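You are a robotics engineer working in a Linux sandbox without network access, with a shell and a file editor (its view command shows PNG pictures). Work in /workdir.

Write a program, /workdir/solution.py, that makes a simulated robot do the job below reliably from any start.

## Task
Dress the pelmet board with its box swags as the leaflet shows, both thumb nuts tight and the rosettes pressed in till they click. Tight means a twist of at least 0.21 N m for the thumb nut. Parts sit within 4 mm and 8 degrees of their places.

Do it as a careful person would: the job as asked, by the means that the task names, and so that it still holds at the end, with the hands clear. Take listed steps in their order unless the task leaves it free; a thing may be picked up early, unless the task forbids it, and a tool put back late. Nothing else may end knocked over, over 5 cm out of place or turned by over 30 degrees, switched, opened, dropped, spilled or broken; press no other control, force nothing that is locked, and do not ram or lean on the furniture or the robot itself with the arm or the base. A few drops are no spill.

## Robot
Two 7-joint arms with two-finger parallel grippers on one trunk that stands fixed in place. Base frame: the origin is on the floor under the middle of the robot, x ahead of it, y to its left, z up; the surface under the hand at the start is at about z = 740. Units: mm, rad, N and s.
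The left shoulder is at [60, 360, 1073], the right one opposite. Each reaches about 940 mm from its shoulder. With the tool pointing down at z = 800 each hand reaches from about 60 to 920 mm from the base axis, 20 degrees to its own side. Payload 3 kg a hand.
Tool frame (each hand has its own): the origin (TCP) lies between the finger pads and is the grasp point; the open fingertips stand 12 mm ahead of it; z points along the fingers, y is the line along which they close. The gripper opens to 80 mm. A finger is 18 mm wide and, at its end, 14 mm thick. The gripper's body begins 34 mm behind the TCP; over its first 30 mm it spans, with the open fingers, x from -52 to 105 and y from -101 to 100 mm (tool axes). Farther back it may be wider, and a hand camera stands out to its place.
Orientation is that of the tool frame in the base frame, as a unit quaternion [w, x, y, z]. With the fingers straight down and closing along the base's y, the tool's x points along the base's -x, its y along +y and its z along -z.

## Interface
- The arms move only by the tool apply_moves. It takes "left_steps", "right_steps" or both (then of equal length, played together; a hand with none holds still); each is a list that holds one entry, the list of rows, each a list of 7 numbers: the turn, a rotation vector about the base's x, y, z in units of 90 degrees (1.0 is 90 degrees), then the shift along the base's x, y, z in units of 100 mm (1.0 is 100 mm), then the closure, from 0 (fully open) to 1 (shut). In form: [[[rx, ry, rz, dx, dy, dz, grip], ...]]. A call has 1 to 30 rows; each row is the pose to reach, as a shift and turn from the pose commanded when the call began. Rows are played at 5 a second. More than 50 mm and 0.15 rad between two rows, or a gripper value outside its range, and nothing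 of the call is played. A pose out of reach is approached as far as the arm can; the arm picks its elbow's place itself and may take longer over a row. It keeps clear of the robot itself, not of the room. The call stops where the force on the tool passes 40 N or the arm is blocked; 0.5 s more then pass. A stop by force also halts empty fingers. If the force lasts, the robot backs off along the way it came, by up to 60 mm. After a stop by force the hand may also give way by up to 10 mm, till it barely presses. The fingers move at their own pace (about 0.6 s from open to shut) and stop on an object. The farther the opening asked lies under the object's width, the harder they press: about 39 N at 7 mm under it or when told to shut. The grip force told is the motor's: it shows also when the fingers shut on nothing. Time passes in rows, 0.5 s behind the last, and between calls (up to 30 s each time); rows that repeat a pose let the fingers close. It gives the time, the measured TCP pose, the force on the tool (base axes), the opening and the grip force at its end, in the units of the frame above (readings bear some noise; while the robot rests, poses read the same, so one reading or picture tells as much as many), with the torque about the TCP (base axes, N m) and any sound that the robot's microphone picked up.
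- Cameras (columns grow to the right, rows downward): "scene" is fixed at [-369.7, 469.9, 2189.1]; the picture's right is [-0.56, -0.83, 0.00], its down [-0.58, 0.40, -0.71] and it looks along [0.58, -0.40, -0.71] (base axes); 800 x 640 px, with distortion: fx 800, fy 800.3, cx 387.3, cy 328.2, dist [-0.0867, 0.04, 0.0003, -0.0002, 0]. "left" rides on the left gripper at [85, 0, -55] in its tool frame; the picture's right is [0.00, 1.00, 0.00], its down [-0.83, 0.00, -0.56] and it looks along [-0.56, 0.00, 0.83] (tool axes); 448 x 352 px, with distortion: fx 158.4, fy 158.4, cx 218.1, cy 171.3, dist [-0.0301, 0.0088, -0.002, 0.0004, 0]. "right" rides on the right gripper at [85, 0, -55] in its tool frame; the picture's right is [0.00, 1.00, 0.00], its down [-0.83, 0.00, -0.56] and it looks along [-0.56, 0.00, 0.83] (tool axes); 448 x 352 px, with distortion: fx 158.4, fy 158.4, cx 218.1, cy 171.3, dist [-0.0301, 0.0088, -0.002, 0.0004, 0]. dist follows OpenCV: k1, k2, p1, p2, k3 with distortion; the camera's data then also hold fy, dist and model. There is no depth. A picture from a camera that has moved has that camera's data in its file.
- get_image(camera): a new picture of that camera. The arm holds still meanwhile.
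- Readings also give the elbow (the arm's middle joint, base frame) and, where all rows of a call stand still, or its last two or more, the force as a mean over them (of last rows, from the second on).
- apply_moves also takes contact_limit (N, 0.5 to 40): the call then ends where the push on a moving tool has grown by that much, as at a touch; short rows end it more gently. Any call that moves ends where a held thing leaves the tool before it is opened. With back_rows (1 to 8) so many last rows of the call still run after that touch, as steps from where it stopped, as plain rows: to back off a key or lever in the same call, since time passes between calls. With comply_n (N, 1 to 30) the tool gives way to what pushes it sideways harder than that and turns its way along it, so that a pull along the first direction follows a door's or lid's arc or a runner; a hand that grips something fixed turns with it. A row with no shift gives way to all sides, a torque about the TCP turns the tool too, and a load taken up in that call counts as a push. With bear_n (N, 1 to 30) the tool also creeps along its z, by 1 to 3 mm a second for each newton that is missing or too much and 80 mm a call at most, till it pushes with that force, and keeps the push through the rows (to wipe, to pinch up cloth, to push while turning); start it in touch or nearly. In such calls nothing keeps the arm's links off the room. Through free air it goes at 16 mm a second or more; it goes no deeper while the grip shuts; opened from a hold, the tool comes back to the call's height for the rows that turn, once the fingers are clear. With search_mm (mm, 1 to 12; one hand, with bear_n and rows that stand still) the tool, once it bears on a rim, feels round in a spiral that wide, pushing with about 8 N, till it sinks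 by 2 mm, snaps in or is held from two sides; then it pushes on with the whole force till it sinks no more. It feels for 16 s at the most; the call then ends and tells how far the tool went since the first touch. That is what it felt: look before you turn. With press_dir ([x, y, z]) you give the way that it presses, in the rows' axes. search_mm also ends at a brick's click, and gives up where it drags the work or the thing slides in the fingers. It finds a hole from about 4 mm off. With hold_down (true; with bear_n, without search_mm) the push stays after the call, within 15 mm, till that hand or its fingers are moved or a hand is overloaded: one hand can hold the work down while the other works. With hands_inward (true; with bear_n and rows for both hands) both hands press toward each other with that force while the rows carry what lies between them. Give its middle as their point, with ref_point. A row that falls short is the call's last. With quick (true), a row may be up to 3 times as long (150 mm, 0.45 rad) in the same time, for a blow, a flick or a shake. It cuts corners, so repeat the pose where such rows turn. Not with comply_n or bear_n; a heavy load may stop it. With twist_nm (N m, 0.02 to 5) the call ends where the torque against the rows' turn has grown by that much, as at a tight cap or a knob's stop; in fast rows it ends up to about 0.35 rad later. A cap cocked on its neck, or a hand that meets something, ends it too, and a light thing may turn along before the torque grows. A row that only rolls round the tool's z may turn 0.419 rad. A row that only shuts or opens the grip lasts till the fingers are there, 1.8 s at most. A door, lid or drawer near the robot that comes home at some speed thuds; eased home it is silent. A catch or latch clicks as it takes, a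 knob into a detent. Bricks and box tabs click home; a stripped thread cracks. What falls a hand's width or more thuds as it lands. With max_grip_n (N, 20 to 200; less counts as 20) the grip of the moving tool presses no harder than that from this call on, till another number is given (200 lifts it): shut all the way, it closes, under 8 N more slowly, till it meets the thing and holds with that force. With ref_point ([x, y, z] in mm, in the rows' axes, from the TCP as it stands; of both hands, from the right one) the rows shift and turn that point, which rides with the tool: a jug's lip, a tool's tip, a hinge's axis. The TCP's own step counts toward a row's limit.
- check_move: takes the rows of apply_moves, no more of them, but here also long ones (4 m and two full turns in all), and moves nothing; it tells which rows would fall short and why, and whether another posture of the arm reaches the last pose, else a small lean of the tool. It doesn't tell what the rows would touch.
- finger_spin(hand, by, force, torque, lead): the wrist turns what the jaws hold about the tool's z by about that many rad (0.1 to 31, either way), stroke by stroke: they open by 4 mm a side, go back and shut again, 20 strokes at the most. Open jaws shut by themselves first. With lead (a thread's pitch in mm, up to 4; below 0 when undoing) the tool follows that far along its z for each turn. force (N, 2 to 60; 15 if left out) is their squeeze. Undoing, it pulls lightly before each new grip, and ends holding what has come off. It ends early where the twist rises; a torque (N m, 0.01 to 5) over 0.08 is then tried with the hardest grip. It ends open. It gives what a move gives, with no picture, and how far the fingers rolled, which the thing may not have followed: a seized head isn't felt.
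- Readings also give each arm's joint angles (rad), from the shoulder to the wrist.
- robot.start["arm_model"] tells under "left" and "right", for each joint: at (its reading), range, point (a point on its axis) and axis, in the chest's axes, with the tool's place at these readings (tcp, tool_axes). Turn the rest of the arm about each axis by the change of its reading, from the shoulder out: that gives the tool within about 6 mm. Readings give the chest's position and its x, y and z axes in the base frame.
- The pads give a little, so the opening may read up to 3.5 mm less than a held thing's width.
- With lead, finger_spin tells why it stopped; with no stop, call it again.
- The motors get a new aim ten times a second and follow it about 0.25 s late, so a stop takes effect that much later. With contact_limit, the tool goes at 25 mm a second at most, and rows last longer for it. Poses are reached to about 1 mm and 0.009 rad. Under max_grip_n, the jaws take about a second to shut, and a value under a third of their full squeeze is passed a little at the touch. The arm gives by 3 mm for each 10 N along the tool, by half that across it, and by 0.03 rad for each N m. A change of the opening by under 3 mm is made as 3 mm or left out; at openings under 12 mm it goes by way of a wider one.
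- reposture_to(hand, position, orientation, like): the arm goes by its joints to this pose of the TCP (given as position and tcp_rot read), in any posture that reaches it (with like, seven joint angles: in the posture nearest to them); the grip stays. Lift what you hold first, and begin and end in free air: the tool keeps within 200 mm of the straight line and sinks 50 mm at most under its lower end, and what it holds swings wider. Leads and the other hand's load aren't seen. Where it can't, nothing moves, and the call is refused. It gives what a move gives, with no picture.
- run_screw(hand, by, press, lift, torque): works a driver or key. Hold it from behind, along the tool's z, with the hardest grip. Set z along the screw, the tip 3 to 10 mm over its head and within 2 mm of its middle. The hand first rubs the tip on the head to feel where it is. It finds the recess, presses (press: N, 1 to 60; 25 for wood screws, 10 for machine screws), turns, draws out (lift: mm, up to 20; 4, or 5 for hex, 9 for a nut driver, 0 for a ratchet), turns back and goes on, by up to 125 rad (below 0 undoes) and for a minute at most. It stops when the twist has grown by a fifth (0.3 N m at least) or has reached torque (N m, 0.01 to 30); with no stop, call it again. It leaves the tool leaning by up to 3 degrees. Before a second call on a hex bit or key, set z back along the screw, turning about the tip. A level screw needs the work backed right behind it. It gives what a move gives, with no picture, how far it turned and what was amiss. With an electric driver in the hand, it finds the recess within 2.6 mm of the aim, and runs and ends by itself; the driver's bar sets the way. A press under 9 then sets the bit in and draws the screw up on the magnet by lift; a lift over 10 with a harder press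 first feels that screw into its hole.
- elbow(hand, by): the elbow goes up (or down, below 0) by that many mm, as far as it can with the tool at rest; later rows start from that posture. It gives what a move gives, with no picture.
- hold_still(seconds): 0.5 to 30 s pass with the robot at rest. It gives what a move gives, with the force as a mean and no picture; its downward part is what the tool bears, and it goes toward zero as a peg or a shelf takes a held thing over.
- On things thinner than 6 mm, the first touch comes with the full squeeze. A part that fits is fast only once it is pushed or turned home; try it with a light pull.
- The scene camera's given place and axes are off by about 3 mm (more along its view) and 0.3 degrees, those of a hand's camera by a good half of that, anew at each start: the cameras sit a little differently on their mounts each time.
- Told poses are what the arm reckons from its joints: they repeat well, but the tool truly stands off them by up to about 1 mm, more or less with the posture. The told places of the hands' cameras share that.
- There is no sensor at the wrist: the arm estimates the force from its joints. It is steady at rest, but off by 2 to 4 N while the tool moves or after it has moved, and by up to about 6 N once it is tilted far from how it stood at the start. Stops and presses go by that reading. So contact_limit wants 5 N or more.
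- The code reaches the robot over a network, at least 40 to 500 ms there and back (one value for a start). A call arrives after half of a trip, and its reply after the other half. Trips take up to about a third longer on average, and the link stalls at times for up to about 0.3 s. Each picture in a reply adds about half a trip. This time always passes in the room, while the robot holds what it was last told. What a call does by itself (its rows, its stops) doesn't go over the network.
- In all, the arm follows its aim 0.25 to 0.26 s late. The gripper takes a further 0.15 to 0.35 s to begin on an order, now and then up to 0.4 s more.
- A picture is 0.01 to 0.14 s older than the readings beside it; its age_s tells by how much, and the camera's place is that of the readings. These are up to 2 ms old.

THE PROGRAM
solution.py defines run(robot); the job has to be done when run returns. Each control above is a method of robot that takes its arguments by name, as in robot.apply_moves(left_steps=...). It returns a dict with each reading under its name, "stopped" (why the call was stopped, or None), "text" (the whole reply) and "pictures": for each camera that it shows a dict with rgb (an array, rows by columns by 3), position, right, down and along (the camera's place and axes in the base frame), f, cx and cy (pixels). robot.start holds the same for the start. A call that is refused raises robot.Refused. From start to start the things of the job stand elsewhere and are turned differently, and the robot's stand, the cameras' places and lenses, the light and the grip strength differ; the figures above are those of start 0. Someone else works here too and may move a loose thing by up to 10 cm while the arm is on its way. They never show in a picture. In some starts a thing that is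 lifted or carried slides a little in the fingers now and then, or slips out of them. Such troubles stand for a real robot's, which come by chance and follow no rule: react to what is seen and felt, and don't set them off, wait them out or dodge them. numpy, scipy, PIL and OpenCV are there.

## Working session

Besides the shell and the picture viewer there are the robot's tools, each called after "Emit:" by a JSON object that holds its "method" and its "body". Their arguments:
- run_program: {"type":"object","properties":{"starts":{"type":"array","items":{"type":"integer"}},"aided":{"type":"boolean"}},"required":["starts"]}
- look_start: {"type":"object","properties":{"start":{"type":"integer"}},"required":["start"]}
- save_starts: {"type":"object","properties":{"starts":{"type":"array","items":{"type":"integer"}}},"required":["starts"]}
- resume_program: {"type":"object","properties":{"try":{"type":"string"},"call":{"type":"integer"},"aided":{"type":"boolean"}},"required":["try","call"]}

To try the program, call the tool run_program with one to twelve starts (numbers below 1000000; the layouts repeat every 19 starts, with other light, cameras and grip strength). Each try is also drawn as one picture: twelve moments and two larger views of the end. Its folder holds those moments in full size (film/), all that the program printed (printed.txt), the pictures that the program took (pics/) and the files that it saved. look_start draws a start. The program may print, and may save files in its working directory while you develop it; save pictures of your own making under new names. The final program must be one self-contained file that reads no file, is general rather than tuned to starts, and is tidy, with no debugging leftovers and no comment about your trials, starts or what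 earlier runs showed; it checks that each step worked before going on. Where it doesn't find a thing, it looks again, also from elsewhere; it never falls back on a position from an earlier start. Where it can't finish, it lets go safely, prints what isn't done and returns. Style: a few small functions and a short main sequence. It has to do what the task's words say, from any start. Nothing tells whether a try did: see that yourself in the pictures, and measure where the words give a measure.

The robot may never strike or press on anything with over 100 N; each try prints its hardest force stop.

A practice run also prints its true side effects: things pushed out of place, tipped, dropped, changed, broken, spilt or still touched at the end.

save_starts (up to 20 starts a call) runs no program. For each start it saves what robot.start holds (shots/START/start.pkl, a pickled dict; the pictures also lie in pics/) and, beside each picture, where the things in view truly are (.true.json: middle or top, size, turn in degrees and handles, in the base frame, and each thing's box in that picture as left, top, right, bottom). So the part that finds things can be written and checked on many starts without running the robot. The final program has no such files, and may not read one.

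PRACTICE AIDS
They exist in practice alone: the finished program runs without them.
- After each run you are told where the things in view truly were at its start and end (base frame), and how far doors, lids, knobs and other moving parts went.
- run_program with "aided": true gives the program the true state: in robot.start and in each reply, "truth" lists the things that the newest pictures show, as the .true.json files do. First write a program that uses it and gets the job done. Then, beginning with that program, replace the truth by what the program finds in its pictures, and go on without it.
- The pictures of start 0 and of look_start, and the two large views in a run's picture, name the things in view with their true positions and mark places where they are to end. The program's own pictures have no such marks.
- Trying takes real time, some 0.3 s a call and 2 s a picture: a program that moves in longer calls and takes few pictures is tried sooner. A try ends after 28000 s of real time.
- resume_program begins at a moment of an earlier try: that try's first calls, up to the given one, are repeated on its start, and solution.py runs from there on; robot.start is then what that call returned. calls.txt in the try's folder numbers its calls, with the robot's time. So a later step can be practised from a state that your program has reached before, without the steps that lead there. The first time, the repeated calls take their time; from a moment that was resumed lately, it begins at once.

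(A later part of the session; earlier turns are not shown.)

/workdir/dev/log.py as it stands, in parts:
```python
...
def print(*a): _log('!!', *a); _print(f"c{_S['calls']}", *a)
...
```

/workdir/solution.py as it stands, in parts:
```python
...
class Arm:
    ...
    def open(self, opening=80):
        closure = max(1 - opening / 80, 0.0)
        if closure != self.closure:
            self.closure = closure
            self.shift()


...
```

Emit:
{"method": "run_program", "body": {"starts": [376,331,332,333,334,335,336,337,339,340,341,342]}}

```text
start 376: the program ran to its end; ended at 1132 s after 357 calls; force stops 0; side effects: none; picture: runs/099_start376/film.png
truly, at the start (base frame, mm): sample swag middle [581.0, -249.0, 815.0], turned -135.0 degrees; sample swag middle [37.0, -793.0, 815.0], turned -135.0 degrees; pleated tail middle [632.0, -405.0, 832.0], turned -135.0 degrees; pleated tail middle [193.0, -844.0, 832.0], turned -135.0 degrees; fabric bell middle [701.0, -334.0, 858.0], turned -135.0 degrees; cover strip middle [365.0, -569.0, 756.0], turned -137.0 degrees; thumb nut middle [324.0, -480.0, 747.0], turned -151.0 degrees; gold rosette middle [146.0, -930.0, 814.0], turned -135.0 degrees; thumb nut middle [244.0, -556.0, 747.0], turned -119.0 degrees; gold rosette middle [95.0, -980.0, 814.0], turned -135.0 degrees
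truly, at the end (base frame, mm): sample swag middle [488.0, -539.0, 870.0], turned -135.0 degrees; sample swag middle [327.0, -701.0, 870.0], turned -135.0 degrees; pleated tail middle [548.0, -475.0, 852.0], turned -135.0 degrees; pleated tail middle [262.0, -761.0, 852.0], turned -135.0 degrees; fabric bell middle [404.0, -617.0, 878.0], turned -135.0 degrees; cover strip middle [425.0, -636.0, 943.0], turned -135.0 degrees; thumb nut middle [512.0, -569.0, 956.0], turned -173.0 degrees; gold rosette middle [257.0, -753.0, 943.0], turned -135.0 degrees; thumb nut middle [356.0, -724.0, 956.0], turned -120.0 degrees; gold rosette middle [542.0, -467.0, 943.0], turned -135.0 degrees

start 331: the program ran to its end; ended at 1445 s after 456 calls; force stops 0; side effects: none; picture: runs/099_start331/film.png
truly, at the start (base frame, mm): sample swag middle [587.0, 235.0, 815.0], turned -90.0 degrees; sample swag middle [587.0, -535.0, 815.0], turned -90.0 degrees; pleated tail middle [733.0, 160.0, 832.0], turned -90.0 degrees; pleated tail middle [733.0, -460.0, 832.0], turned -90.0 degrees; fabric bell middle [732.0, 260.0, 858.0], turned -90.0 degrees; cover strip middle [645.0, -171.0, 756.0], turned -91.0 degrees; thumb nut middle [560.0, -121.0, 747.0], turned -105.0 degrees; gold rosette middle [760.0, -554.0, 814.0], turned -90.0 degrees; thumb nut middle [556.0, -189.0, 747.0], turned -74.0 degrees; gold rosette middle [760.0, -626.0, 814.0], turned -90.0 degrees
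truly, at the end (base frame, mm): sample swag middle [727.0, -36.0, 870.0], turned -90.0 degrees; sample swag middle [727.0, -265.0, 870.0], turned -90.0 degrees; pleated tail middle [723.0, 51.0, 852.0], turned -90.0 degrees; pleated tail middle [723.0, -352.0, 852.0], turned -90.0 degrees; fabric bell middle [721.0, -151.0, 878.0], turned -90.0 degrees; cover strip middle [752.0, -149.0, 943.0], turned -90.0 degrees; thumb nut middle [764.0, -260.0, 956.0], turned -125.0 degrees; gold rosette middle [715.0, 52.0, 943.0], turned -90.0 degrees; thumb nut middle [764.0, -40.0, 956.0], turned -79.0 degrees; gold rosette middle [715.0, -351.0, 943.0], turned -90.0 degrees
stopped in row 11 (right hand): the held thing left the tool; 7 more tries

start 332: the program ran to its end; ended at 1046 s after 379 calls; force stops 0; side effects: none; picture: runs/099_start332/film.png
truly, at the start (base frame, mm): sample swag middle [587.0, 235.0, 815.0], turned -90.0 degrees; sample swag middle [587.0, -535.0, 815.0], turned -90.0 degrees; pleated tail middle [733.0, 160.0, 832.0], turned -90.0 degrees; pleated tail middle [733.0, -460.0, 832.0], turned -90.0 degrees; fabric bell middle [732.0, 260.0, 858.0], turned -90.0 degrees; cover strip middle [685.0, -147.0, 756.0], turned -89.0 degrees; thumb nut middle [598.0, -89.0, 747.0], turned -63.0 degrees; gold rosette middle [761.0, -554.0, 814.0], turned -90.0 degrees; thumb nut middle [617.0, -241.0, 747.0], turned -79.0 degrees; gold rosette middle [761.0, -626.0, 814.0], turned -90.0 degrees
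truly, at the end (base frame, mm): sample swag middle [727.0, -36.0, 870.0], turned -90.0 degrees; sample swag middle [727.0, -264.0, 870.0], turned -90.0 degrees; pleated tail middle [724.0, 53.0, 852.0], turned -90.0 degrees; pleated tail middle [723.0, -352.0, 852.0], turned -90.0 degrees; fabric bell middle [722.0, -149.0, 878.0], turned -89.0 degrees; cover strip middle [751.0, -150.0, 943.0], turned -90.0 degrees; thumb nut middle [764.0, -40.0, 956.0], turned -79.0 degrees; gold rosette middle [713.0, -352.0, 943.0], turned -90.0 degrees; thumb nut middle [764.0, -260.0, 956.0], turned -79.0 degrees; gold rosette middle [715.0, 52.0, 943.0], turned -90.0 degrees

start 333: the program ran to its end; ended at 1131 s after 446 calls; force stops 0; side effects: none; picture: runs/099_start333/film.png
truly, at the start (base frame, mm): sample swag middle [587.0, 235.0, 815.0], turned -90.0 degrees; sample swag middle [587.0, -535.0, 815.0], turned -90.0 degrees; pleated tail middle [733.0, 160.0, 832.0], turned -90.0 degrees; pleated tail middle [733.0, -460.0, 832.0], turned -90.0 degrees; fabric bell middle [732.0, 260.0, 858.0], turned -90.0 degrees; cover strip middle [641.0, -142.0, 756.0], turned -89.0 degrees; thumb nut middle [546.0, -117.0, 747.0], turned -81.0 degrees; gold rosette middle [761.0, -554.0, 814.0], turned -90.0 degrees; thumb nut middle [577.0, -243.0, 747.0], turned -85.0 degrees; gold rosette middle [761.0, -626.0, 814.0], turned -90.0 degrees
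truly, at the end (base frame, mm): sample swag middle [727.0, -35.0, 870.0], turned -90.0 degrees; sample swag middle [726.0, -265.0, 870.0], turned -90.0 degrees; pleated tail middle [723.0, 51.0, 851.0], turned -89.0 degrees; pleated tail middle [724.0, -352.0, 852.0], turned -90.0 degrees; fabric bell middle [722.0, -150.0, 877.0], turned -90.0 degrees; cover strip middle [752.0, -150.0, 943.0], turned -90.0 degrees; thumb nut middle [764.0, -260.0, 956.0], turned -88.0 degrees; gold rosette middle [715.0, -352.0, 943.0], turned -90.0 degrees; thumb nut middle [764.0, -40.0, 956.0], turned -78.0 degrees; gold rosette middle [715.0, 52.0, 943.0], turned -90.0 degrees
the cover strip is no longer as it was gripped; 7 more tries

start 334: the program ran to its end; ended at 1136 s after 394 calls; force stops 0; side effects: none; picture: runs/099_start334/film.png
truly, at the start (base frame, mm): sample swag middle [587.0, 235.0, 815.0], turned -90.0 degrees; sample swag middle [587.0, -535.0, 815.0], turned -90.0 degrees; pleated tail middle [733.0, 160.0, 832.0], turned -90.0 degrees; pleated tail middle [733.0, -460.0, 832.0], turned -90.0 degrees; fabric bell middle [732.0, 260.0, 858.0], turned -90.0 degrees; cover strip middle [654.0, -150.0, 756.0], turned -96.0 degrees; thumb nut middle [549.0, -105.0, 747.0], turned -70.0 degrees; gold rosette middle [760.0, -554.0, 814.0], turned -90.0 degrees; thumb nut middle [546.0, -242.0, 747.0], turned -93.0 degrees; gold rosette middle [760.0, -626.0, 814.0], turned -90.0 degrees
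truly, at the end (base frame, mm): sample swag middle [727.0, -37.0, 870.0], turned -90.0 degrees; sample swag middle [727.0, -265.0, 870.0], turned -90.0 degrees; pleated tail middle [724.0, 51.0, 852.0], turned -90.0 degrees; pleated tail middle [724.0, -353.0, 852.0], turned -90.0 degrees; fabric bell middle [722.0, -151.0, 878.0], turned -90.0 degrees; cover strip middle [751.0, -150.0, 943.0], turned -90.0 degrees; thumb nut middle [764.0, -260.0, 956.0], turned -76.0 degrees; gold rosette middle [715.0, -353.0, 943.0], turned -90.0 degrees; thumb nut middle [764.0, -40.0, 956.0], turned -104.0 degrees; gold rosette middle [714.0, 51.0, 943.0], turned -90.0 degrees

start 335: the program ran to its end; ended at 1057 s after 328 calls; force stops 0; side effects: none; picture: runs/099_start335/film.png
truly, at the start (base frame, mm): sample swag middle [587.0, 235.0, 815.0], turned -90.0 degrees; sample swag middle [587.0, -535.0, 815.0], turned -90.0 degrees; pleated tail middle [733.0, 160.0, 832.0], turned -90.0 degrees; pleated tail middle [733.0, -460.0, 832.0], turned -90.0 degrees; fabric bell middle [732.0, 260.0, 858.0], turned -90.0 degrees; cover strip middle [676.0, -141.0, 756.0], turned -94.0 degrees; thumb nut middle [555.0, -13.0, 747.0], turned -107.0 degrees; gold rosette middle [760.0, -554.0, 814.0], turned -90.0 degrees; thumb nut middle [550.0, -263.0, 747.0], turned -116.0 degrees; gold rosette middle [760.0, -626.0, 814.0], turned -90.0 degrees
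truly, at the end (base frame, mm): sample swag middle [726.0, -36.0, 870.0], turned -90.0 degrees; sample swag middle [727.0, -265.0, 870.0], turned -90.0 degrees; pleated tail middle [723.0, 52.0, 851.0], turned -90.0 degrees; pleated tail middle [723.0, -353.0, 852.0], turned -90.0 degrees; fabric bell middle [722.0, -150.0, 878.0], turned -90.0 degrees; cover strip middle [751.0, -149.0, 943.0], turned -90.0 degrees; thumb nut middle [764.0, -260.0, 956.0], turned -123.0 degrees; gold rosette middle [714.0, -351.0, 943.0], turned -90.0 degrees; thumb nut middle [764.0, -40.0, 956.0], turned -122.0 degrees; gold rosette middle [715.0, 53.0, 943.0], turned -90.0 degrees

start 336: the program ran to its end; ended at 996 s after 360 calls; force stops 0; side effects: none; picture: runs/099_start336/film.png
truly, at the start (base frame, mm): sample swag middle [587.0, 235.0, 815.0], turned -90.0 degrees; sample swag middle [587.0, -535.0, 815.0], turned -90.0 degrees; pleated tail middle [733.0, 160.0, 832.0], turned -90.0 degrees; pleated tail middle [733.0, -460.0, 832.0], turned -90.0 degrees; fabric bell middle [732.0, 260.0, 858.0], turned -90.0 degrees; cover strip middle [650.0, -132.0, 756.0], turned -90.0 degrees; thumb nut middle [562.0, -8.0, 747.0], turned -110.0 degrees; gold rosette middle [760.0, -554.0, 814.0], turned -90.0 degrees; thumb nut middle [558.0, -251.0, 747.0], turned -93.0 degrees; gold rosette middle [760.0, -626.0, 814.0], turned -90.0 degrees
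truly, at the end (base frame, mm): sample swag middle [727.0, -37.0, 870.0], turned -90.0 degrees; sample swag middle [727.0, -265.0, 870.0], turned -90.0 degrees; pleated tail middle [724.0, 51.0, 851.0], turned -90.0 degrees; pleated tail middle [722.0, -353.0, 852.0], turned -91.0 degrees; fabric bell middle [722.0, -151.0, 877.0], turned -90.0 degrees; cover strip middle [751.0, -151.0, 943.0], turned -90.0 degrees; thumb nut middle [764.0, -260.0, 956.0], turned -120.0 degrees; gold rosette middle [714.0, -353.0, 943.0], turned -90.0 degrees; thumb nut middle [764.0, -40.0, 956.0], turned -104.0 degrees; gold rosette middle [714.0, 51.0, 943.0], turned -90.0 degrees

start 337: the program ran to its end; ended at 1329 s after 500 calls; force stops 0; side effects: none; picture: runs/099_start337/film.png
truly, at the start (base frame, mm): sample swag middle [587.0, 235.0, 815.0], turned -90.0 degrees; sample swag middle [587.0, -535.0, 815.0], turned -90.0 degrees; pleated tail middle [733.0, 160.0, 832.0], turned -90.0 degrees; pleated tail middle [733.0, -460.0, 832.0], turned -90.0 degrees; fabric bell middle [732.0, 260.0, 858.0], turned -90.0 degrees; cover strip middle [656.0, -137.0, 756.0], turned -92.0 degrees; thumb nut middle [550.0, -16.0, 747.0], turned -109.0 degrees; gold rosette middle [760.0, -554.0, 814.0], turned -90.0 degrees; thumb nut middle [559.0, -253.0, 747.0], turned -112.0 degrees; gold rosette middle [760.0, -626.0, 814.0], turned -90.0 degrees
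truly, at the end (base frame, mm): sample swag middle [726.0, -36.0, 870.0], turned -90.0 degrees; sample swag middle [726.0, -265.0, 870.0], turned -90.0 degrees; pleated tail middle [724.0, 51.0, 851.0], turned -90.0 degrees; pleated tail middle [723.0, -353.0, 851.0], turned -90.0 degrees; fabric bell middle [722.0, -151.0, 877.0], turned -90.0 degrees; cover strip middle [751.0, -151.0, 943.0], turned -90.0 degrees; thumb nut middle [764.0, -40.0, 956.0], turned -121.0 degrees; gold rosette middle [715.0, -353.0, 943.0], turned -90.0 degrees; thumb nut middle [764.0, -260.0, 956.0], turned -135.0 degrees; gold rosette middle [714.0, 51.0, 943.0], turned -90.0 degrees
stopped in row 6 (left hand): the held thing left the tool; 7 more tries
stopped in row 2 (right hand): the held thing left the tool; 7 more tries
the thumb nut is not where it was; 7 more tries
stopped in row 5 (right hand): the held thing left the tool; 6 more tries

start 339: the program ran to its end; ended at 1116 s after 336 calls; force stops 0; side effects: none; picture: runs/099_start339/film.png
truly, at the start (base frame, mm): sample swag middle [587.0, 235.0, 815.0], turned -90.0 degrees; sample swag middle [587.0, -535.0, 815.0], turned -90.0 degrees; pleated tail middle [733.0, 160.0, 832.0], turned -90.0 degrees; pleated tail middle [733.0, -460.0, 832.0], turned -90.0 degrees; fabric bell middle [732.0, 260.0, 858.0], turned -90.0 degrees; cover strip middle [674.0, -169.0, 756.0], turned -86.0 degrees; thumb nut middle [547.0, -76.0, 747.0], turned -82.0 degrees; gold rosette middle [760.0, -554.0, 814.0], turned -90.0 degrees; thumb nut middle [563.0, -249.0, 747.0], turned -107.0 degrees; gold rosette middle [760.0, -626.0, 814.0], turned -90.0 degrees
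truly, at the end (base frame, mm): sample swag middle [727.0, -36.0, 870.0], turned -90.0 degrees; sample swag middle [727.0, -265.0, 870.0], turned -90.0 degrees; pleated tail middle [724.0, 52.0, 852.0], turned -90.0 degrees; pleated tail middle [723.0, -352.0, 851.0], turned -90.0 degrees; fabric bell middle [722.0, -150.0, 877.0], turned -90.0 degrees; cover strip middle [752.0, -150.0, 943.0], turned -90.0 degrees; thumb nut middle [764.0, -260.0, 956.0], turned -89.0 degrees; gold rosette middle [715.0, -353.0, 943.0], turned -90.0 degrees; thumb nut middle [764.0, -40.0, 956.0], turned -121.0 degrees; gold rosette middle [716.0, 52.0, 943.0], turned -90.0 degrees

start 340: the program ran to its end; ended at 1004 s after 362 calls; force stops 0; side effects: none; picture: runs/099_start340/film.png
truly, at the start (base frame, mm): sample swag middle [587.0, 235.0, 815.0], turned -90.0 degrees; sample swag middle [587.0, -535.0, 815.0], turned -90.0 degrees; pleated tail middle [733.0, 160.0, 832.0], turned -90.0 degrees; pleated tail middle [733.0, -460.0, 832.0], turned -90.0 degrees; fabric bell middle [732.0, 260.0, 858.0], turned -90.0 degrees; cover strip middle [646.0, -141.0, 756.0], turned -86.0 degrees; thumb nut middle [543.0, -99.0, 747.0], turned -86.0 degrees; gold rosette middle [760.0, -554.0, 814.0], turned -90.0 degrees; thumb nut middle [548.0, -214.0, 747.0], turned -82.0 degrees; gold rosette middle [760.0, -626.0, 814.0], turned -90.0 degrees
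truly, at the end (base frame, mm): sample swag middle [727.0, -36.0, 870.0], turned -90.0 degrees; sample swag middle [726.0, -264.0, 870.0], turned -90.0 degrees; pleated tail middle [723.0, 53.0, 852.0], turned -90.0 degrees; pleated tail middle [723.0, -353.0, 852.0], turned -90.0 degrees; fabric bell middle [722.0, -150.0, 878.0], turned -90.0 degrees; cover strip middle [752.0, -150.0, 943.0], turned -90.0 degrees; thumb nut middle [764.0, -40.0, 956.0], turned -96.0 degrees; gold rosette middle [715.0, -352.0, 943.0], turned -90.0 degrees; thumb nut middle [764.0, -260.0, 956.0], turned -77.0 degrees; gold rosette middle [715.0, 52.0, 943.0], turned -90.0 degrees

start 341: the program ran to its end; ended at 1287 s after 614 calls; force stops 0; side effects: pm nut0 on the floor; picture: runs/099_start341/film.png
truly, at the start (base frame, mm): sample swag middle [587.0, 235.0, 815.0], turned -90.0 degrees; sample swag middle [587.0, -535.0, 815.0], turned -90.0 degrees; pleated tail middle [733.0, 160.0, 832.0], turned -90.0 degrees; pleated tail middle [733.0, -460.0, 832.0], turned -90.0 degrees; fabric bell middle [732.0, 260.0, 858.0], turned -90.0 degrees; cover strip middle [656.0, -150.0, 756.0], turned -88.0 degrees; thumb nut middle [566.0, -109.0, 747.0], turned -114.0 degrees; gold rosette middle [760.0, -554.0, 814.0], turned -90.0 degrees; thumb nut middle [546.0, -185.0, 747.0], turned -79.0 degrees; gold rosette middle [760.0, -626.0, 814.0], turned -90.0 degrees
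truly, at the end (base frame, mm): sample swag middle [726.0, -36.0, 870.0], turned -90.0 degrees; sample swag middle [727.0, -264.0, 870.0], turned -90.0 degrees; pleated tail middle [724.0, 52.0, 851.0], turned -90.0 degrees; pleated tail middle [723.0, -352.0, 852.0], turned -90.0 degrees; fabric bell middle [722.0, -150.0, 878.0], turned -90.0 degrees; cover strip middle [752.0, -149.0, 943.0], turned -90.0 degrees; thumb nut middle [385.0, -112.0, 7.0], turned 40.0 degrees; gold rosette middle [760.0, -554.0, 814.0], turned -90.0 degrees; thumb nut middle [764.0, -260.0, 956.0], turned -77.0 degrees; gold rosette middle [760.0, -626.0, 814.0], turned -90.0 degrees
stopped in row 4 (right hand): the held thing left the tool; 7 more tries
no thumb nut is to be seen; 7 more tries
no thumb nut is to be seen; 6 more tries
no thumb nut is to be seen; 5 more tries
no thumb nut is to be seen; 4 more tries
no thumb nut is to be seen; 3 more tries
no thumb nut is to be seen; 2 more tries
no thumb nut is to be seen; 1 more tries
no thumb nut is to be seen; 0 more tries
Gave up: no thumb nut is to be seen. Not done: the left thumb nut, tightening it, the left rosette, pressing it in, the right rosette, pressing it in

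start 342: the program ran to its end; ended at 1345 s after 453 calls; force stops 0; side effects: none; picture: runs/099_start342/film.png
truly, at the start (base frame, mm): sample swag middle [587.0, 235.0, 815.0], turned -90.0 degrees; sample swag middle [587.0, -535.0, 815.0], turned -90.0 degrees; pleated tail middle [733.0, 160.0, 832.0], turned -90.0 degrees; pleated tail middle [733.0, -460.0, 832.0], turned -90.0 degrees; fabric bell middle [732.0, 260.0, 858.0], turned -90.0 degrees; cover strip middle [647.0, -173.0, 756.0], turned -90.0 degrees; thumb nut middle [576.0, -149.0, 747.0], turned -62.0 degrees; gold rosette middle [760.0, -554.0, 814.0], turned -90.0 degrees; thumb nut middle [548.0, -91.0, 747.0], turned -84.0 degrees; gold rosette middle [760.0, -626.0, 814.0], turned -90.0 degrees
truly, at the end (base frame, mm): sample swag middle [727.0, -36.0, 870.0], turned -90.0 degrees; sample swag middle [727.0, -265.0, 870.0], turned -90.0 degrees; pleated tail middle [723.0, 52.0, 852.0], turned -90.0 degrees; pleated tail middle [724.0, -353.0, 852.0], turned -90.0 degrees; fabric bell middle [722.0, -151.0, 878.0], turned -90.0 degrees; cover strip middle [751.0, -151.0, 943.0], turned -90.0 degrees; thumb nut middle [764.0, -40.0, 956.0], turned -76.0 degrees; gold rosette middle [714.0, -353.0, 943.0], turned -90.0 degrees; thumb nut middle [764.0, -260.0, 956.0], turned -75.0 degrees; gold rosette middle [716.0, 51.0, 943.0], turned -90.0 degrees
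stopped in row 6 (right hand): the held thing left the tool; 7 more tries
the thumb nut does not go on; 7 more tries
```

```bash
cd /workdir && cmp solution.py dev/final_099.py && echo same && wc -l solution.py && python3 -m py_compile solution.py && ls runs | tail -5 && ls runs/099_start341 && tail -30 runs/099_start341/printed.txt; grep -nE "open\(|pickle|truth|np\.load|imread|imwrite" solution.py
```

```text
same
1636 solution.py
099_start339
099_start340
099_start341
099_start342
099_start376
calls.txt
film
film.png
pics
printed.txt
solution.py
stopped in row 4 (right hand): the held thing left the tool; 7 more tries
no thumb nut is to be seen; 7 more tries
no thumb nut is to be seen; 6 more tries
no thumb nut is to be seen; 5 more tries
no thumb nut is to be seen; 4 more tries
no thumb nut is to be seen; 3 more tries
no thumb nut is to be seen; 2 more tries
no thumb nut is to be seen; 1 more tries
no thumb nut is to be seen; 0 more tries
Gave up: no thumb nut is to be seen. Not done: the left thumb nut, tightening it, the left rosette, pressing it in, the right rosette, pressing it in
735:    def open(self, opening=80):
793:        arm.open()
897:        self.arm.open(grip.width + PLAY)
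902:        self.arm.open(0)
938:        self.arm.open(max(self.grip.width, self.arm.opening) + play)
1149:    grip.arm.open()
1161:        idle.open()
1175:    arm.open()
1341:    arm.open(0)
1353:    arm.open()
1470:    arm.open(0)
1532:    arm.open(46)
1582:    arm.open(0)
```

View /workdir/runs/099_start341/film.png

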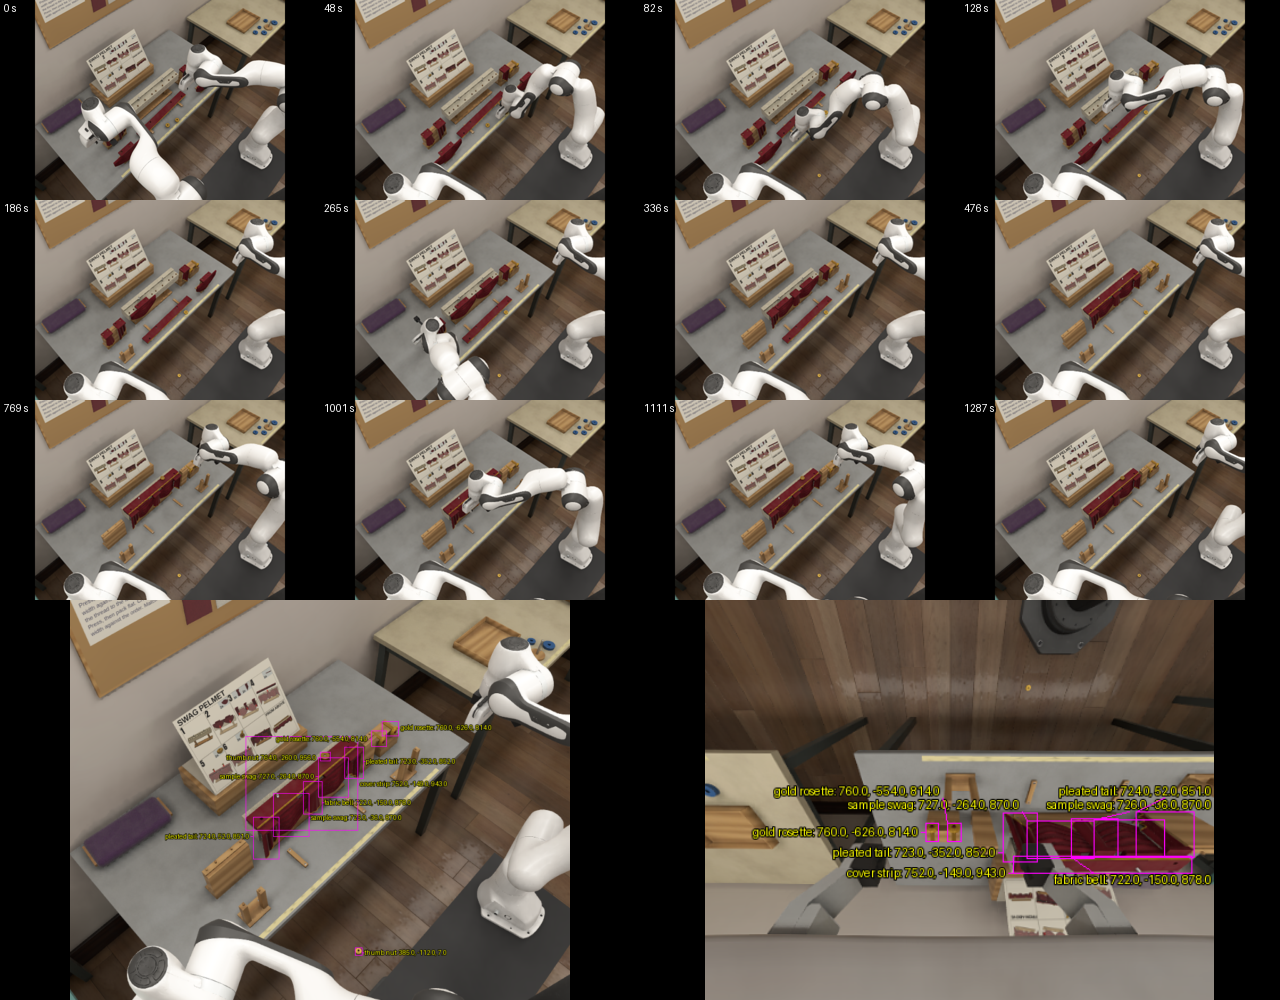

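```bash
cd /workdir && for s in 376 331 332 333 334 335 336 337 339 340 341 342; do echo "== $s $(cmp -s solution.py runs/099_start$s/solution.py && echo same-file)"; cut -c1-170 runs/099_start$s/printed.txt | head -6; done; echo; sed -n 1,45p runs/099_start341/calls.txt | cut -c1-150; tail -50 solution.py
```

```text
== 376 same-file
== 331 same-file
stopped in row 11 (right hand): the held thing left the tool; 7 more tries
== 332 same-file
== 333 same-file
the cover strip is no longer as it was gripped; 7 more tries
== 334 same-file
== 335 same-file
== 336 same-file
== 337 same-file
stopped in row 6 (left hand): the held thing left the tool; 7 more tries
stopped in row 2 (right hand): the held thing left the tool; 7 more tries
the thumb nut is not where it was; 7 more tries
stopped in row 5 (right hand): the held thing left the tool; 6 more tries
== 339 same-file
== 340 same-file
== 341 same-file
stopped in row 4 (right hand): the held thing left the tool; 7 more tries
no thumb nut is to be seen; 7 more tries
no thumb nut is to be seen; 6 more tries
no thumb nut is to be seen; 5 more tries
no thumb nut is to be seen; 4 more tries
no thumb nut is to be seen; 3 more tries
== 342 same-file
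stopped in row 6 (right hand): the held thing left the tool; 7 more tries
the thumb nut does not go on; 7 more tries

1 2.9 s apply_moves
2 5.2 s apply_moves
3 5.4 s get_image
4 9.8 s apply_moves
5 12.2 s apply_moves
6 12.5 s get_image
7 13.9 s apply_moves
8 17.4 s apply_moves
9 17.6 s get_image
10 19.2 s apply_moves
11 19.5 s get_image
12 21.1 s apply_moves
13 31.3 s apply_moves
14 31.6 s get_image
15 33.3 s apply_moves
16 36.2 s apply_moves
17 38.5 s apply_moves
18 40.4 s apply_moves
19 42.0 s apply_moves
20 43.1 s apply_moves
21 47.8 s apply_moves
22 49.1 s apply_moves
23 50.6 s apply_moves
24 52.7 s apply_moves
25 55.0 s apply_moves
26 56.7 s apply_moves
27 57.0 s get_image
28 58.6 s apply_moves
29 68.9 s apply_moves
30 69.2 s get_image
31 70.9 s apply_moves
32 73.8 s apply_moves
33 75.9 s apply_moves
34 77.8 s apply_moves
35 79.2 s apply_moves
36 80.7 s apply_moves
37 82.5 s apply_moves
38 84.8 s apply_moves
39 86.7 s apply_moves
40 86.9 s get_image
41 88.5 s apply_moves
42 88.7 s get_image
43 90.5 s apply_moves
44 90.8 s get_image
45 93.2 s apply_moves
            arm.bear(force)
    check_placed(arm, ROSETTE, seat)
    if not bench.clicked():
        raise Trouble('the rosette does not click in')


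def attempt(step, bench, *arguments):
    """Does a step. Where that goes wrong, it puts down what is held and begins anew."""
    for tries_left in reversed(range(2 * TRIES)):
        try:
            return step(bench, *arguments)
        except Trouble as trouble:
            print(f'{trouble}; {tries_left} more tries')
            for arm in bench.arms:
                if arm.load:
                    with suppress(Trouble):
                        arm.load.put_back(bench.board)
            if not tries_left:
                raise


STEPS = [('finding the board', survey),
         ('drawing the strip forward', free_strip),
         ('the left swag', hang, SWAG, SWAG_Y, rack_lookouts(1)),
         ('the right swag', hang, SWAG, -SWAG_Y, rack_lookouts(-1)),
         ('the bell', hang, BELL, 0, rack_lookouts(1, -1)),
         ('the left tail', hang, TAILS[1], TAIL_Y, rack_lookouts(1)),
         ('the right tail', hang, TAILS[-1], -TAIL_Y, rack_lookouts(-1)),
         ('the cover strip', lay_strip),
         ('the right thumb nut', set_nut, -1),
         ('tightening it', tighten, -1),
         ('the left thumb nut', set_nut, 1),
         ('tightening it', tighten, 1),
         ('the left rosette', set_rosette, 1),
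         ('pressing it in', press_rosette),
         ('the right rosette', set_rosette, -1),
         ('pressing it in', press_rosette)]


def run(robot):
    bench = Bench(robot)
    for number, (_, step, *arguments) in enumerate(STEPS):
        try:
            attempt(step, bench, *arguments)
        except (Trouble, robot.Refused) as trouble:
            print(f'Gave up: {trouble}. Not done:', ', '.join(name for name, *_ in STEPS[number:]))
            break
    for arm in bench.arms:
        with suppress(Trouble, robot.Refused):
            arm.park()
```

```bash
cd /workdir && grep -n "^def \|^class " solution.py | sed -n 55,110p; awk '/^def free_strip/,/^def lay_strip/' solution.py | head -90; ls runs/099_start341/film; ls runs/099_start341/pics | head -30
```

```text
1027:def sight(view, kind, parts, racks=()):
1032:def close_stands(bench, spot, obstacles):
1041:def find_fallen(bench, kind, side):
1062:def way_in(part, route, grip):
1067:def way_out(bench, kind, part, grip, obstacles, margin, wish=(0, 0, 10)):
1085:def meeting(*grips):
1098:def plan(bench, kind, part, goals, obstacles):
1136:def refit(view, kind, part, pivot):
1145:def hand_over(load, grip):
1167:def retrieve(bench, kind, goals, place):
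1217:def plate_grips(bench, kind):
1228:def unrack(bench, kind, lookouts, seat):
1244:def hang(bench, kind, y, lookouts):
1263:def see_nut(arm, nut, stand):
1273:def grip_nut(bench, nut, place, near):
1291:def move_nut_aside(bench, strip):
1314:def clear_nuts(bench, strip):
1322:def find_strip(bench):
1333:def wipe_forward(bench, arm, strip):
1348:def draw_forward(bench, strip):
1366:def level_strip(bench, strip):
1376:def free_strip(bench):
1393:def strip_grip(bench):
1399:def survey(bench):
1410:def roll_over(bench, load):
1425:def take_strip(bench, before):
1442:def lay_strip(bench):
1454:def see_strip(bench, view):
1462:def topple_nut(bench):
1476:def loose_nuts(bench):
1490:def turn_over(bench, load):
1497:def take_nut(bench, place):
1518:def set_nut(bench, side):
1528:def tighten(bench, side):
1552:def set_rosette(bench, side):
1575:def press_rosette(bench):
1593:def attempt(step, bench, *arguments):
1626:def run(robot):
def free_strip(bench):
    """Brings the strip so far from the board that the hand can grip it under the hung parts."""
    for _ in range(3 * TRIES):
        strip = find_strip(bench)
        short, _, height = bench.local(strip) - (FRONT_X, 0, 0)
        if height > 0:
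            return strip
        clear_nuts(bench, strip)
        if short < -4.5:
            level_strip(bench, strip)
        elif short > 3 or abs(heading(inv(bench.board) @ strip)) > 2.5:
            draw_forward(bench, strip)
        else:
            return strip
    raise Trouble('the strip does not come forward')


def strip_grip(bench):
    """Across the strip, off its middle so that the hand passes beside the bell."""
    grips = [Grip(arm, pose(-13, 60 * arm.side, 3.4, yaw=-90 * arm.side) @ DOWN, 52) for arm in bench.arms]
    return bench.choose(grips, bench.board @ pose(STUD_X, 0, STRIP_SEAT))


def survey(bench):
    """Finds the board and measures it again with the hand turned as for the strip. In depth, both looks count."""
    bench.find_board()
    arm, tool, *_ = strip_grip(bench)
    arm.travel(bench.board @ pose(-10, 0, 70) @ tool)
    pegs = fit(arm.look(), peg_shape(PEG_YS), bench.board, FIXED[:5] + (0.5,))
    if np.sum(pegs.shares > 0.7) < 4:
        raise Trouble('the pegs are not to be seen')
    bench.board = pegs.pose @ pose(-bench.local(pegs.pose)[0] / 2)


def roll_over(bench, load):
    """Passes an upturned strip to the other hand, which takes it by an edge, and takes it back by its top."""
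    grip, origin, way_up = load.grip, load.origin, load.route[:]
    over = at_height(way_up[-1], SWING_Z)
    load.carry(over)
    load.held = load.held @ pose(-26, 0, -11.2, pitch=180)
    load.grip = grip._replace(tool=inv(load.held))
    edge = pose(-23, -70 * grip.arm.side, -5.6, pitch=90, yaw=-90 * grip.arm.side)
    load = hand_over(hand_over(load, Grip(bench.other(grip.arm), edge, 40, loose=True)), grip)
    load.swing(over)
    load.carry(way_up[-1])
    load.origin, load.route = origin, way_up
    return load


def take_strip(bench, before):
    """Takes the strip up, turns it over if its holes lie on the wrong side, and brings it before the studs."""
    strip, grip = free_strip(bench), strip_grip(bench)
    strip = home_in(grip.arm, STRIP, strip, pose(-12, 0, 40) @ grip.tool)
    view = grip.arm.view()
    lying = max(STRIP, UPTURNED_STRIP, key=lambda kind: fit(view, kind.shape, strip, LYING).shares.sum())
    load = Load(STRIP, strip, grip)
    if bench.local(strip)[2] > 0:
        load.carry(at_height(strip, before[2, 3]))
    else:
        load.carry(raised(strip, 22), strip @ pose(-8, 0, 35), before @ pose(-140))
    if lying is UPTURNED_STRIP:
        load = roll_over(bench, load)
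    load.carry(before)
    return load


def lay_strip(bench):
00_0s.png
01_48s.png
02_82s.png
03_128s.png
04_186s.png
05_265s.png
06_336s.png
07_476s.png
08_769s.png
09_1001s.png
10_1111s.png
11_1287s.png
000_left.json
000_left.png
000_right.json
000_right.png
000_scene.json
000_scene.png
004_right.json
004_right.png
008_right.json
008_right.png
012_right.json
012_right.png
014_right.json
014_right.png
018_right.json
018_right.png
034_right.json
034_right.png
038_right.json
038_right.png
050_right.json
050_right.png
053_right.json
053_right.png
055_right.json
055_right.png
057_right.json
057_right.png
060_right.json
060_right.png
```

```bash
cd /workdir && sed -n 1263,1321p solution.py && python3 - <<'E'
from PIL import Image
import glob
fs=['runs/099_start341/film/01_48s.png','runs/099_start341/film/02_82s.png']
ims=[Image.open(f).convert('RGB') for f in fs]
ps=[Image.open(f'runs/099_start341/pics/{n}_right.png').convert('RGB') for n in ('012','014','018','034')]
W=max(sum(i.width for i in ims),sum(p.width for p in ps)); H=ims[0].height+ps[0].height
o=Image.new('RGB',(W,H)); x=0
for i in ims: o.paste(i,(x,0)); x+=i.width
x=0
for p in ps: o.paste(p,(x,ims[0].height)); x+=p.width
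o.save('/tmp/f341.png'); print(o.size)
E
```

```text
def see_nut(arm, nut, stand):
    """Which way up a nut lies (None if it leans on something), and its pose."""
    for kind in NUT, UPTURNED_NUT:
        with suppress(Lost):
            return kind, home_in(arm, kind, nut, stand)
    if arm.look().tint(carry(nut, [0.5 * NUT_DISC.points]), 'gilt').mean() < 0.3:
        raise Lost('the thumb nut is not where it was')
    return None, nut


def grip_nut(bench, nut, place, near):
    """Grips a nut with the hand turned clear of everything; in a corner leaning, beside a batten by the upper rim."""
    def room(nuts, tool, shallow):
        way_down = [clearance(hand(80), raised(nuts @ tool @ pose(z=-WAY_IN), z), obstacles) for z in range(0, 240, 40)]
        return np.min([clearance(hand(NUT_WIDTH), raised(nuts @ tool, 5 * shallow), obstacles), *way_down], axis=0)

    arm, obstacles = bench.choose(bench.for_both(NUT_GRIP), nut, place).arm, bench.obstacles(near)[1:]
    for shallow, lean in product((False, True), (0, 12, 24)):
        tool = pose(z=6 * shallow + lean / 15 - 4.7, pitch=-lean) @ pose(z=7) @ DOWN
        nuts = bench.board @ pose(*bench.local(nut)) @ [pose(yaw=yaw) for yaw in sorted(range(-90, 91, 10), key=abs)]
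        free = room(nuts, tool, shallow).clip(0, 8)
        if free.max() > 3:
            kind, nut = see_nut(arm, nuts[free.argmax()], tool @ pose(z=-WAY_IN))
            if room(nut[None], tool, shallow) > 1.5:
                return Load(kind or NUT, nut, Grip(arm, tool, NUT_WIDTH, loose=not kind), touch=shallow or not kind)
    raise Lost('the thumb nut lies out of reach')


def move_nut_aside(bench, strip):
    """Moves one nut out of the way of the strip and of the hand that grips it. Returns False if none is in the way."""
    strip_x, strip_y, _ = bench.local(strip)
    nuts = bench.find(NUT, TABLE_LOOKOUTS, 2)
    for nut in nuts:
        x, y, _ = bench.local(nut)
        if x < strip_x and (x > NUT_ROW_X + 12 or abs(y - strip_y) < 100):
            break
    else:
        return False
    near = [(STRIP, strip)] + [(NUT, other) for other in nuts if other is not nut]
    if abs(y) > 150 and not bench.placed:
        near += [(SWAG, swag) for swag in bench.find(SWAG, rack_lookouts(np.sign(y)))]
    places = bench.board @ [pose(NUT_ROW_X, strip_y + 125 * side, NUT.rest) for side in SIDES]
    gripped = NUT.body + [carry(NUT_GRIP, solid) for solid in hand(NUT_WIDTH)]
    room = clearance(gripped, places, bodies(near)).clip(None, 8)
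    place = places[np.argmin([distance(T, nut) for T in places] - 100 * room)]
    load = grip_nut(bench, nut, place, near)
    load.carry(raised(load.origin, 22), raised(place, 22))
    load.set_down(place)
    return True


def clear_nuts(bench, strip):
    """Moves the nuts aside as far as they can be had: a fallen strip may lie on them or against them."""
    for _ in range(2 * TRIES):
        with suppress(Lost):
            if not move_nut_aside(bench, strip):
                return


(1792, 752)
```

View /tmp/f341.png

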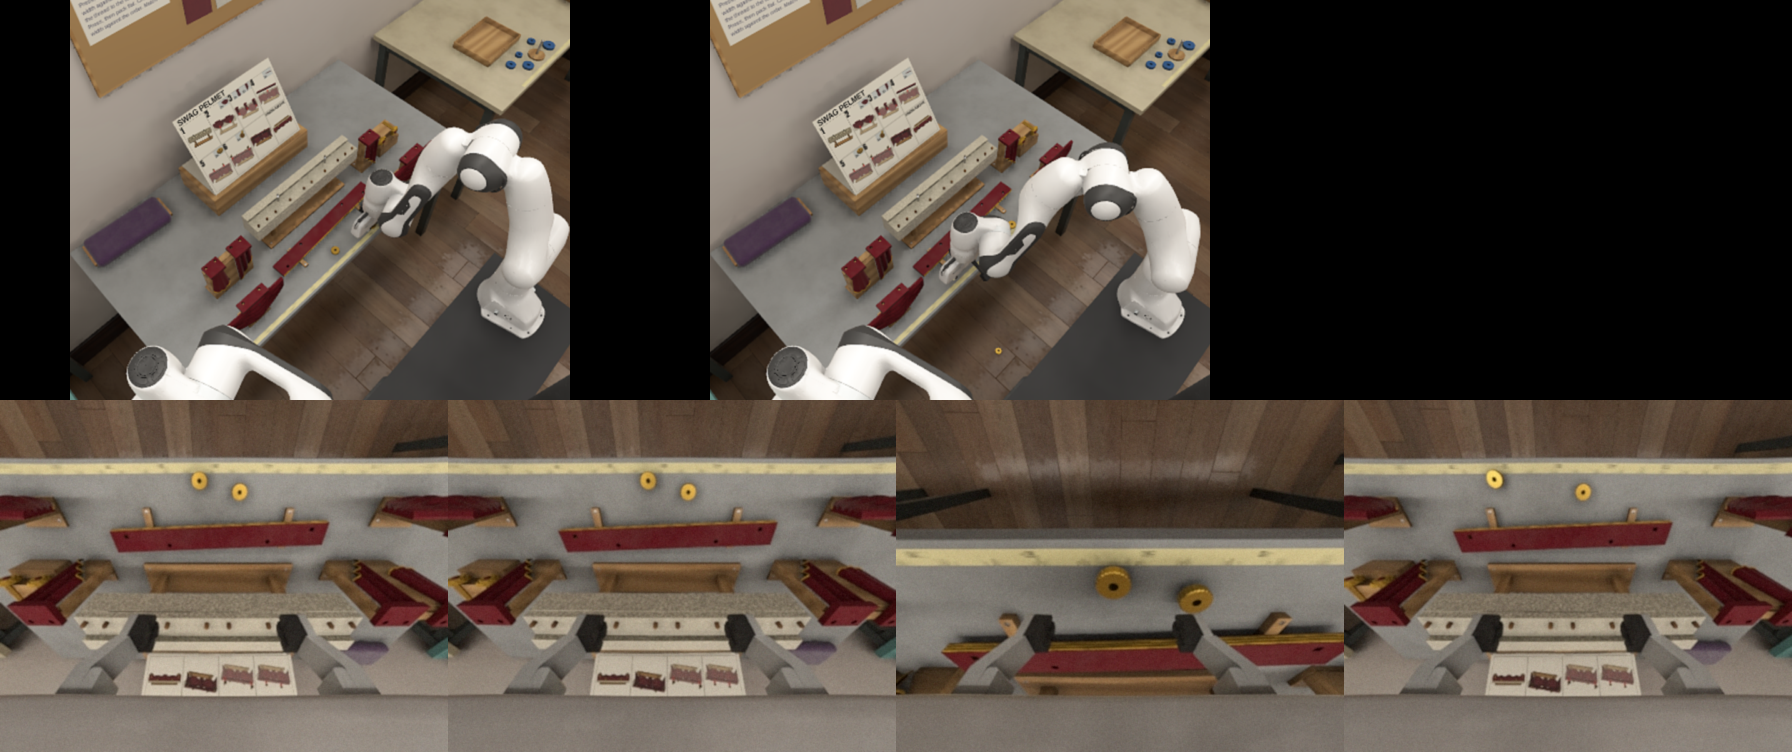

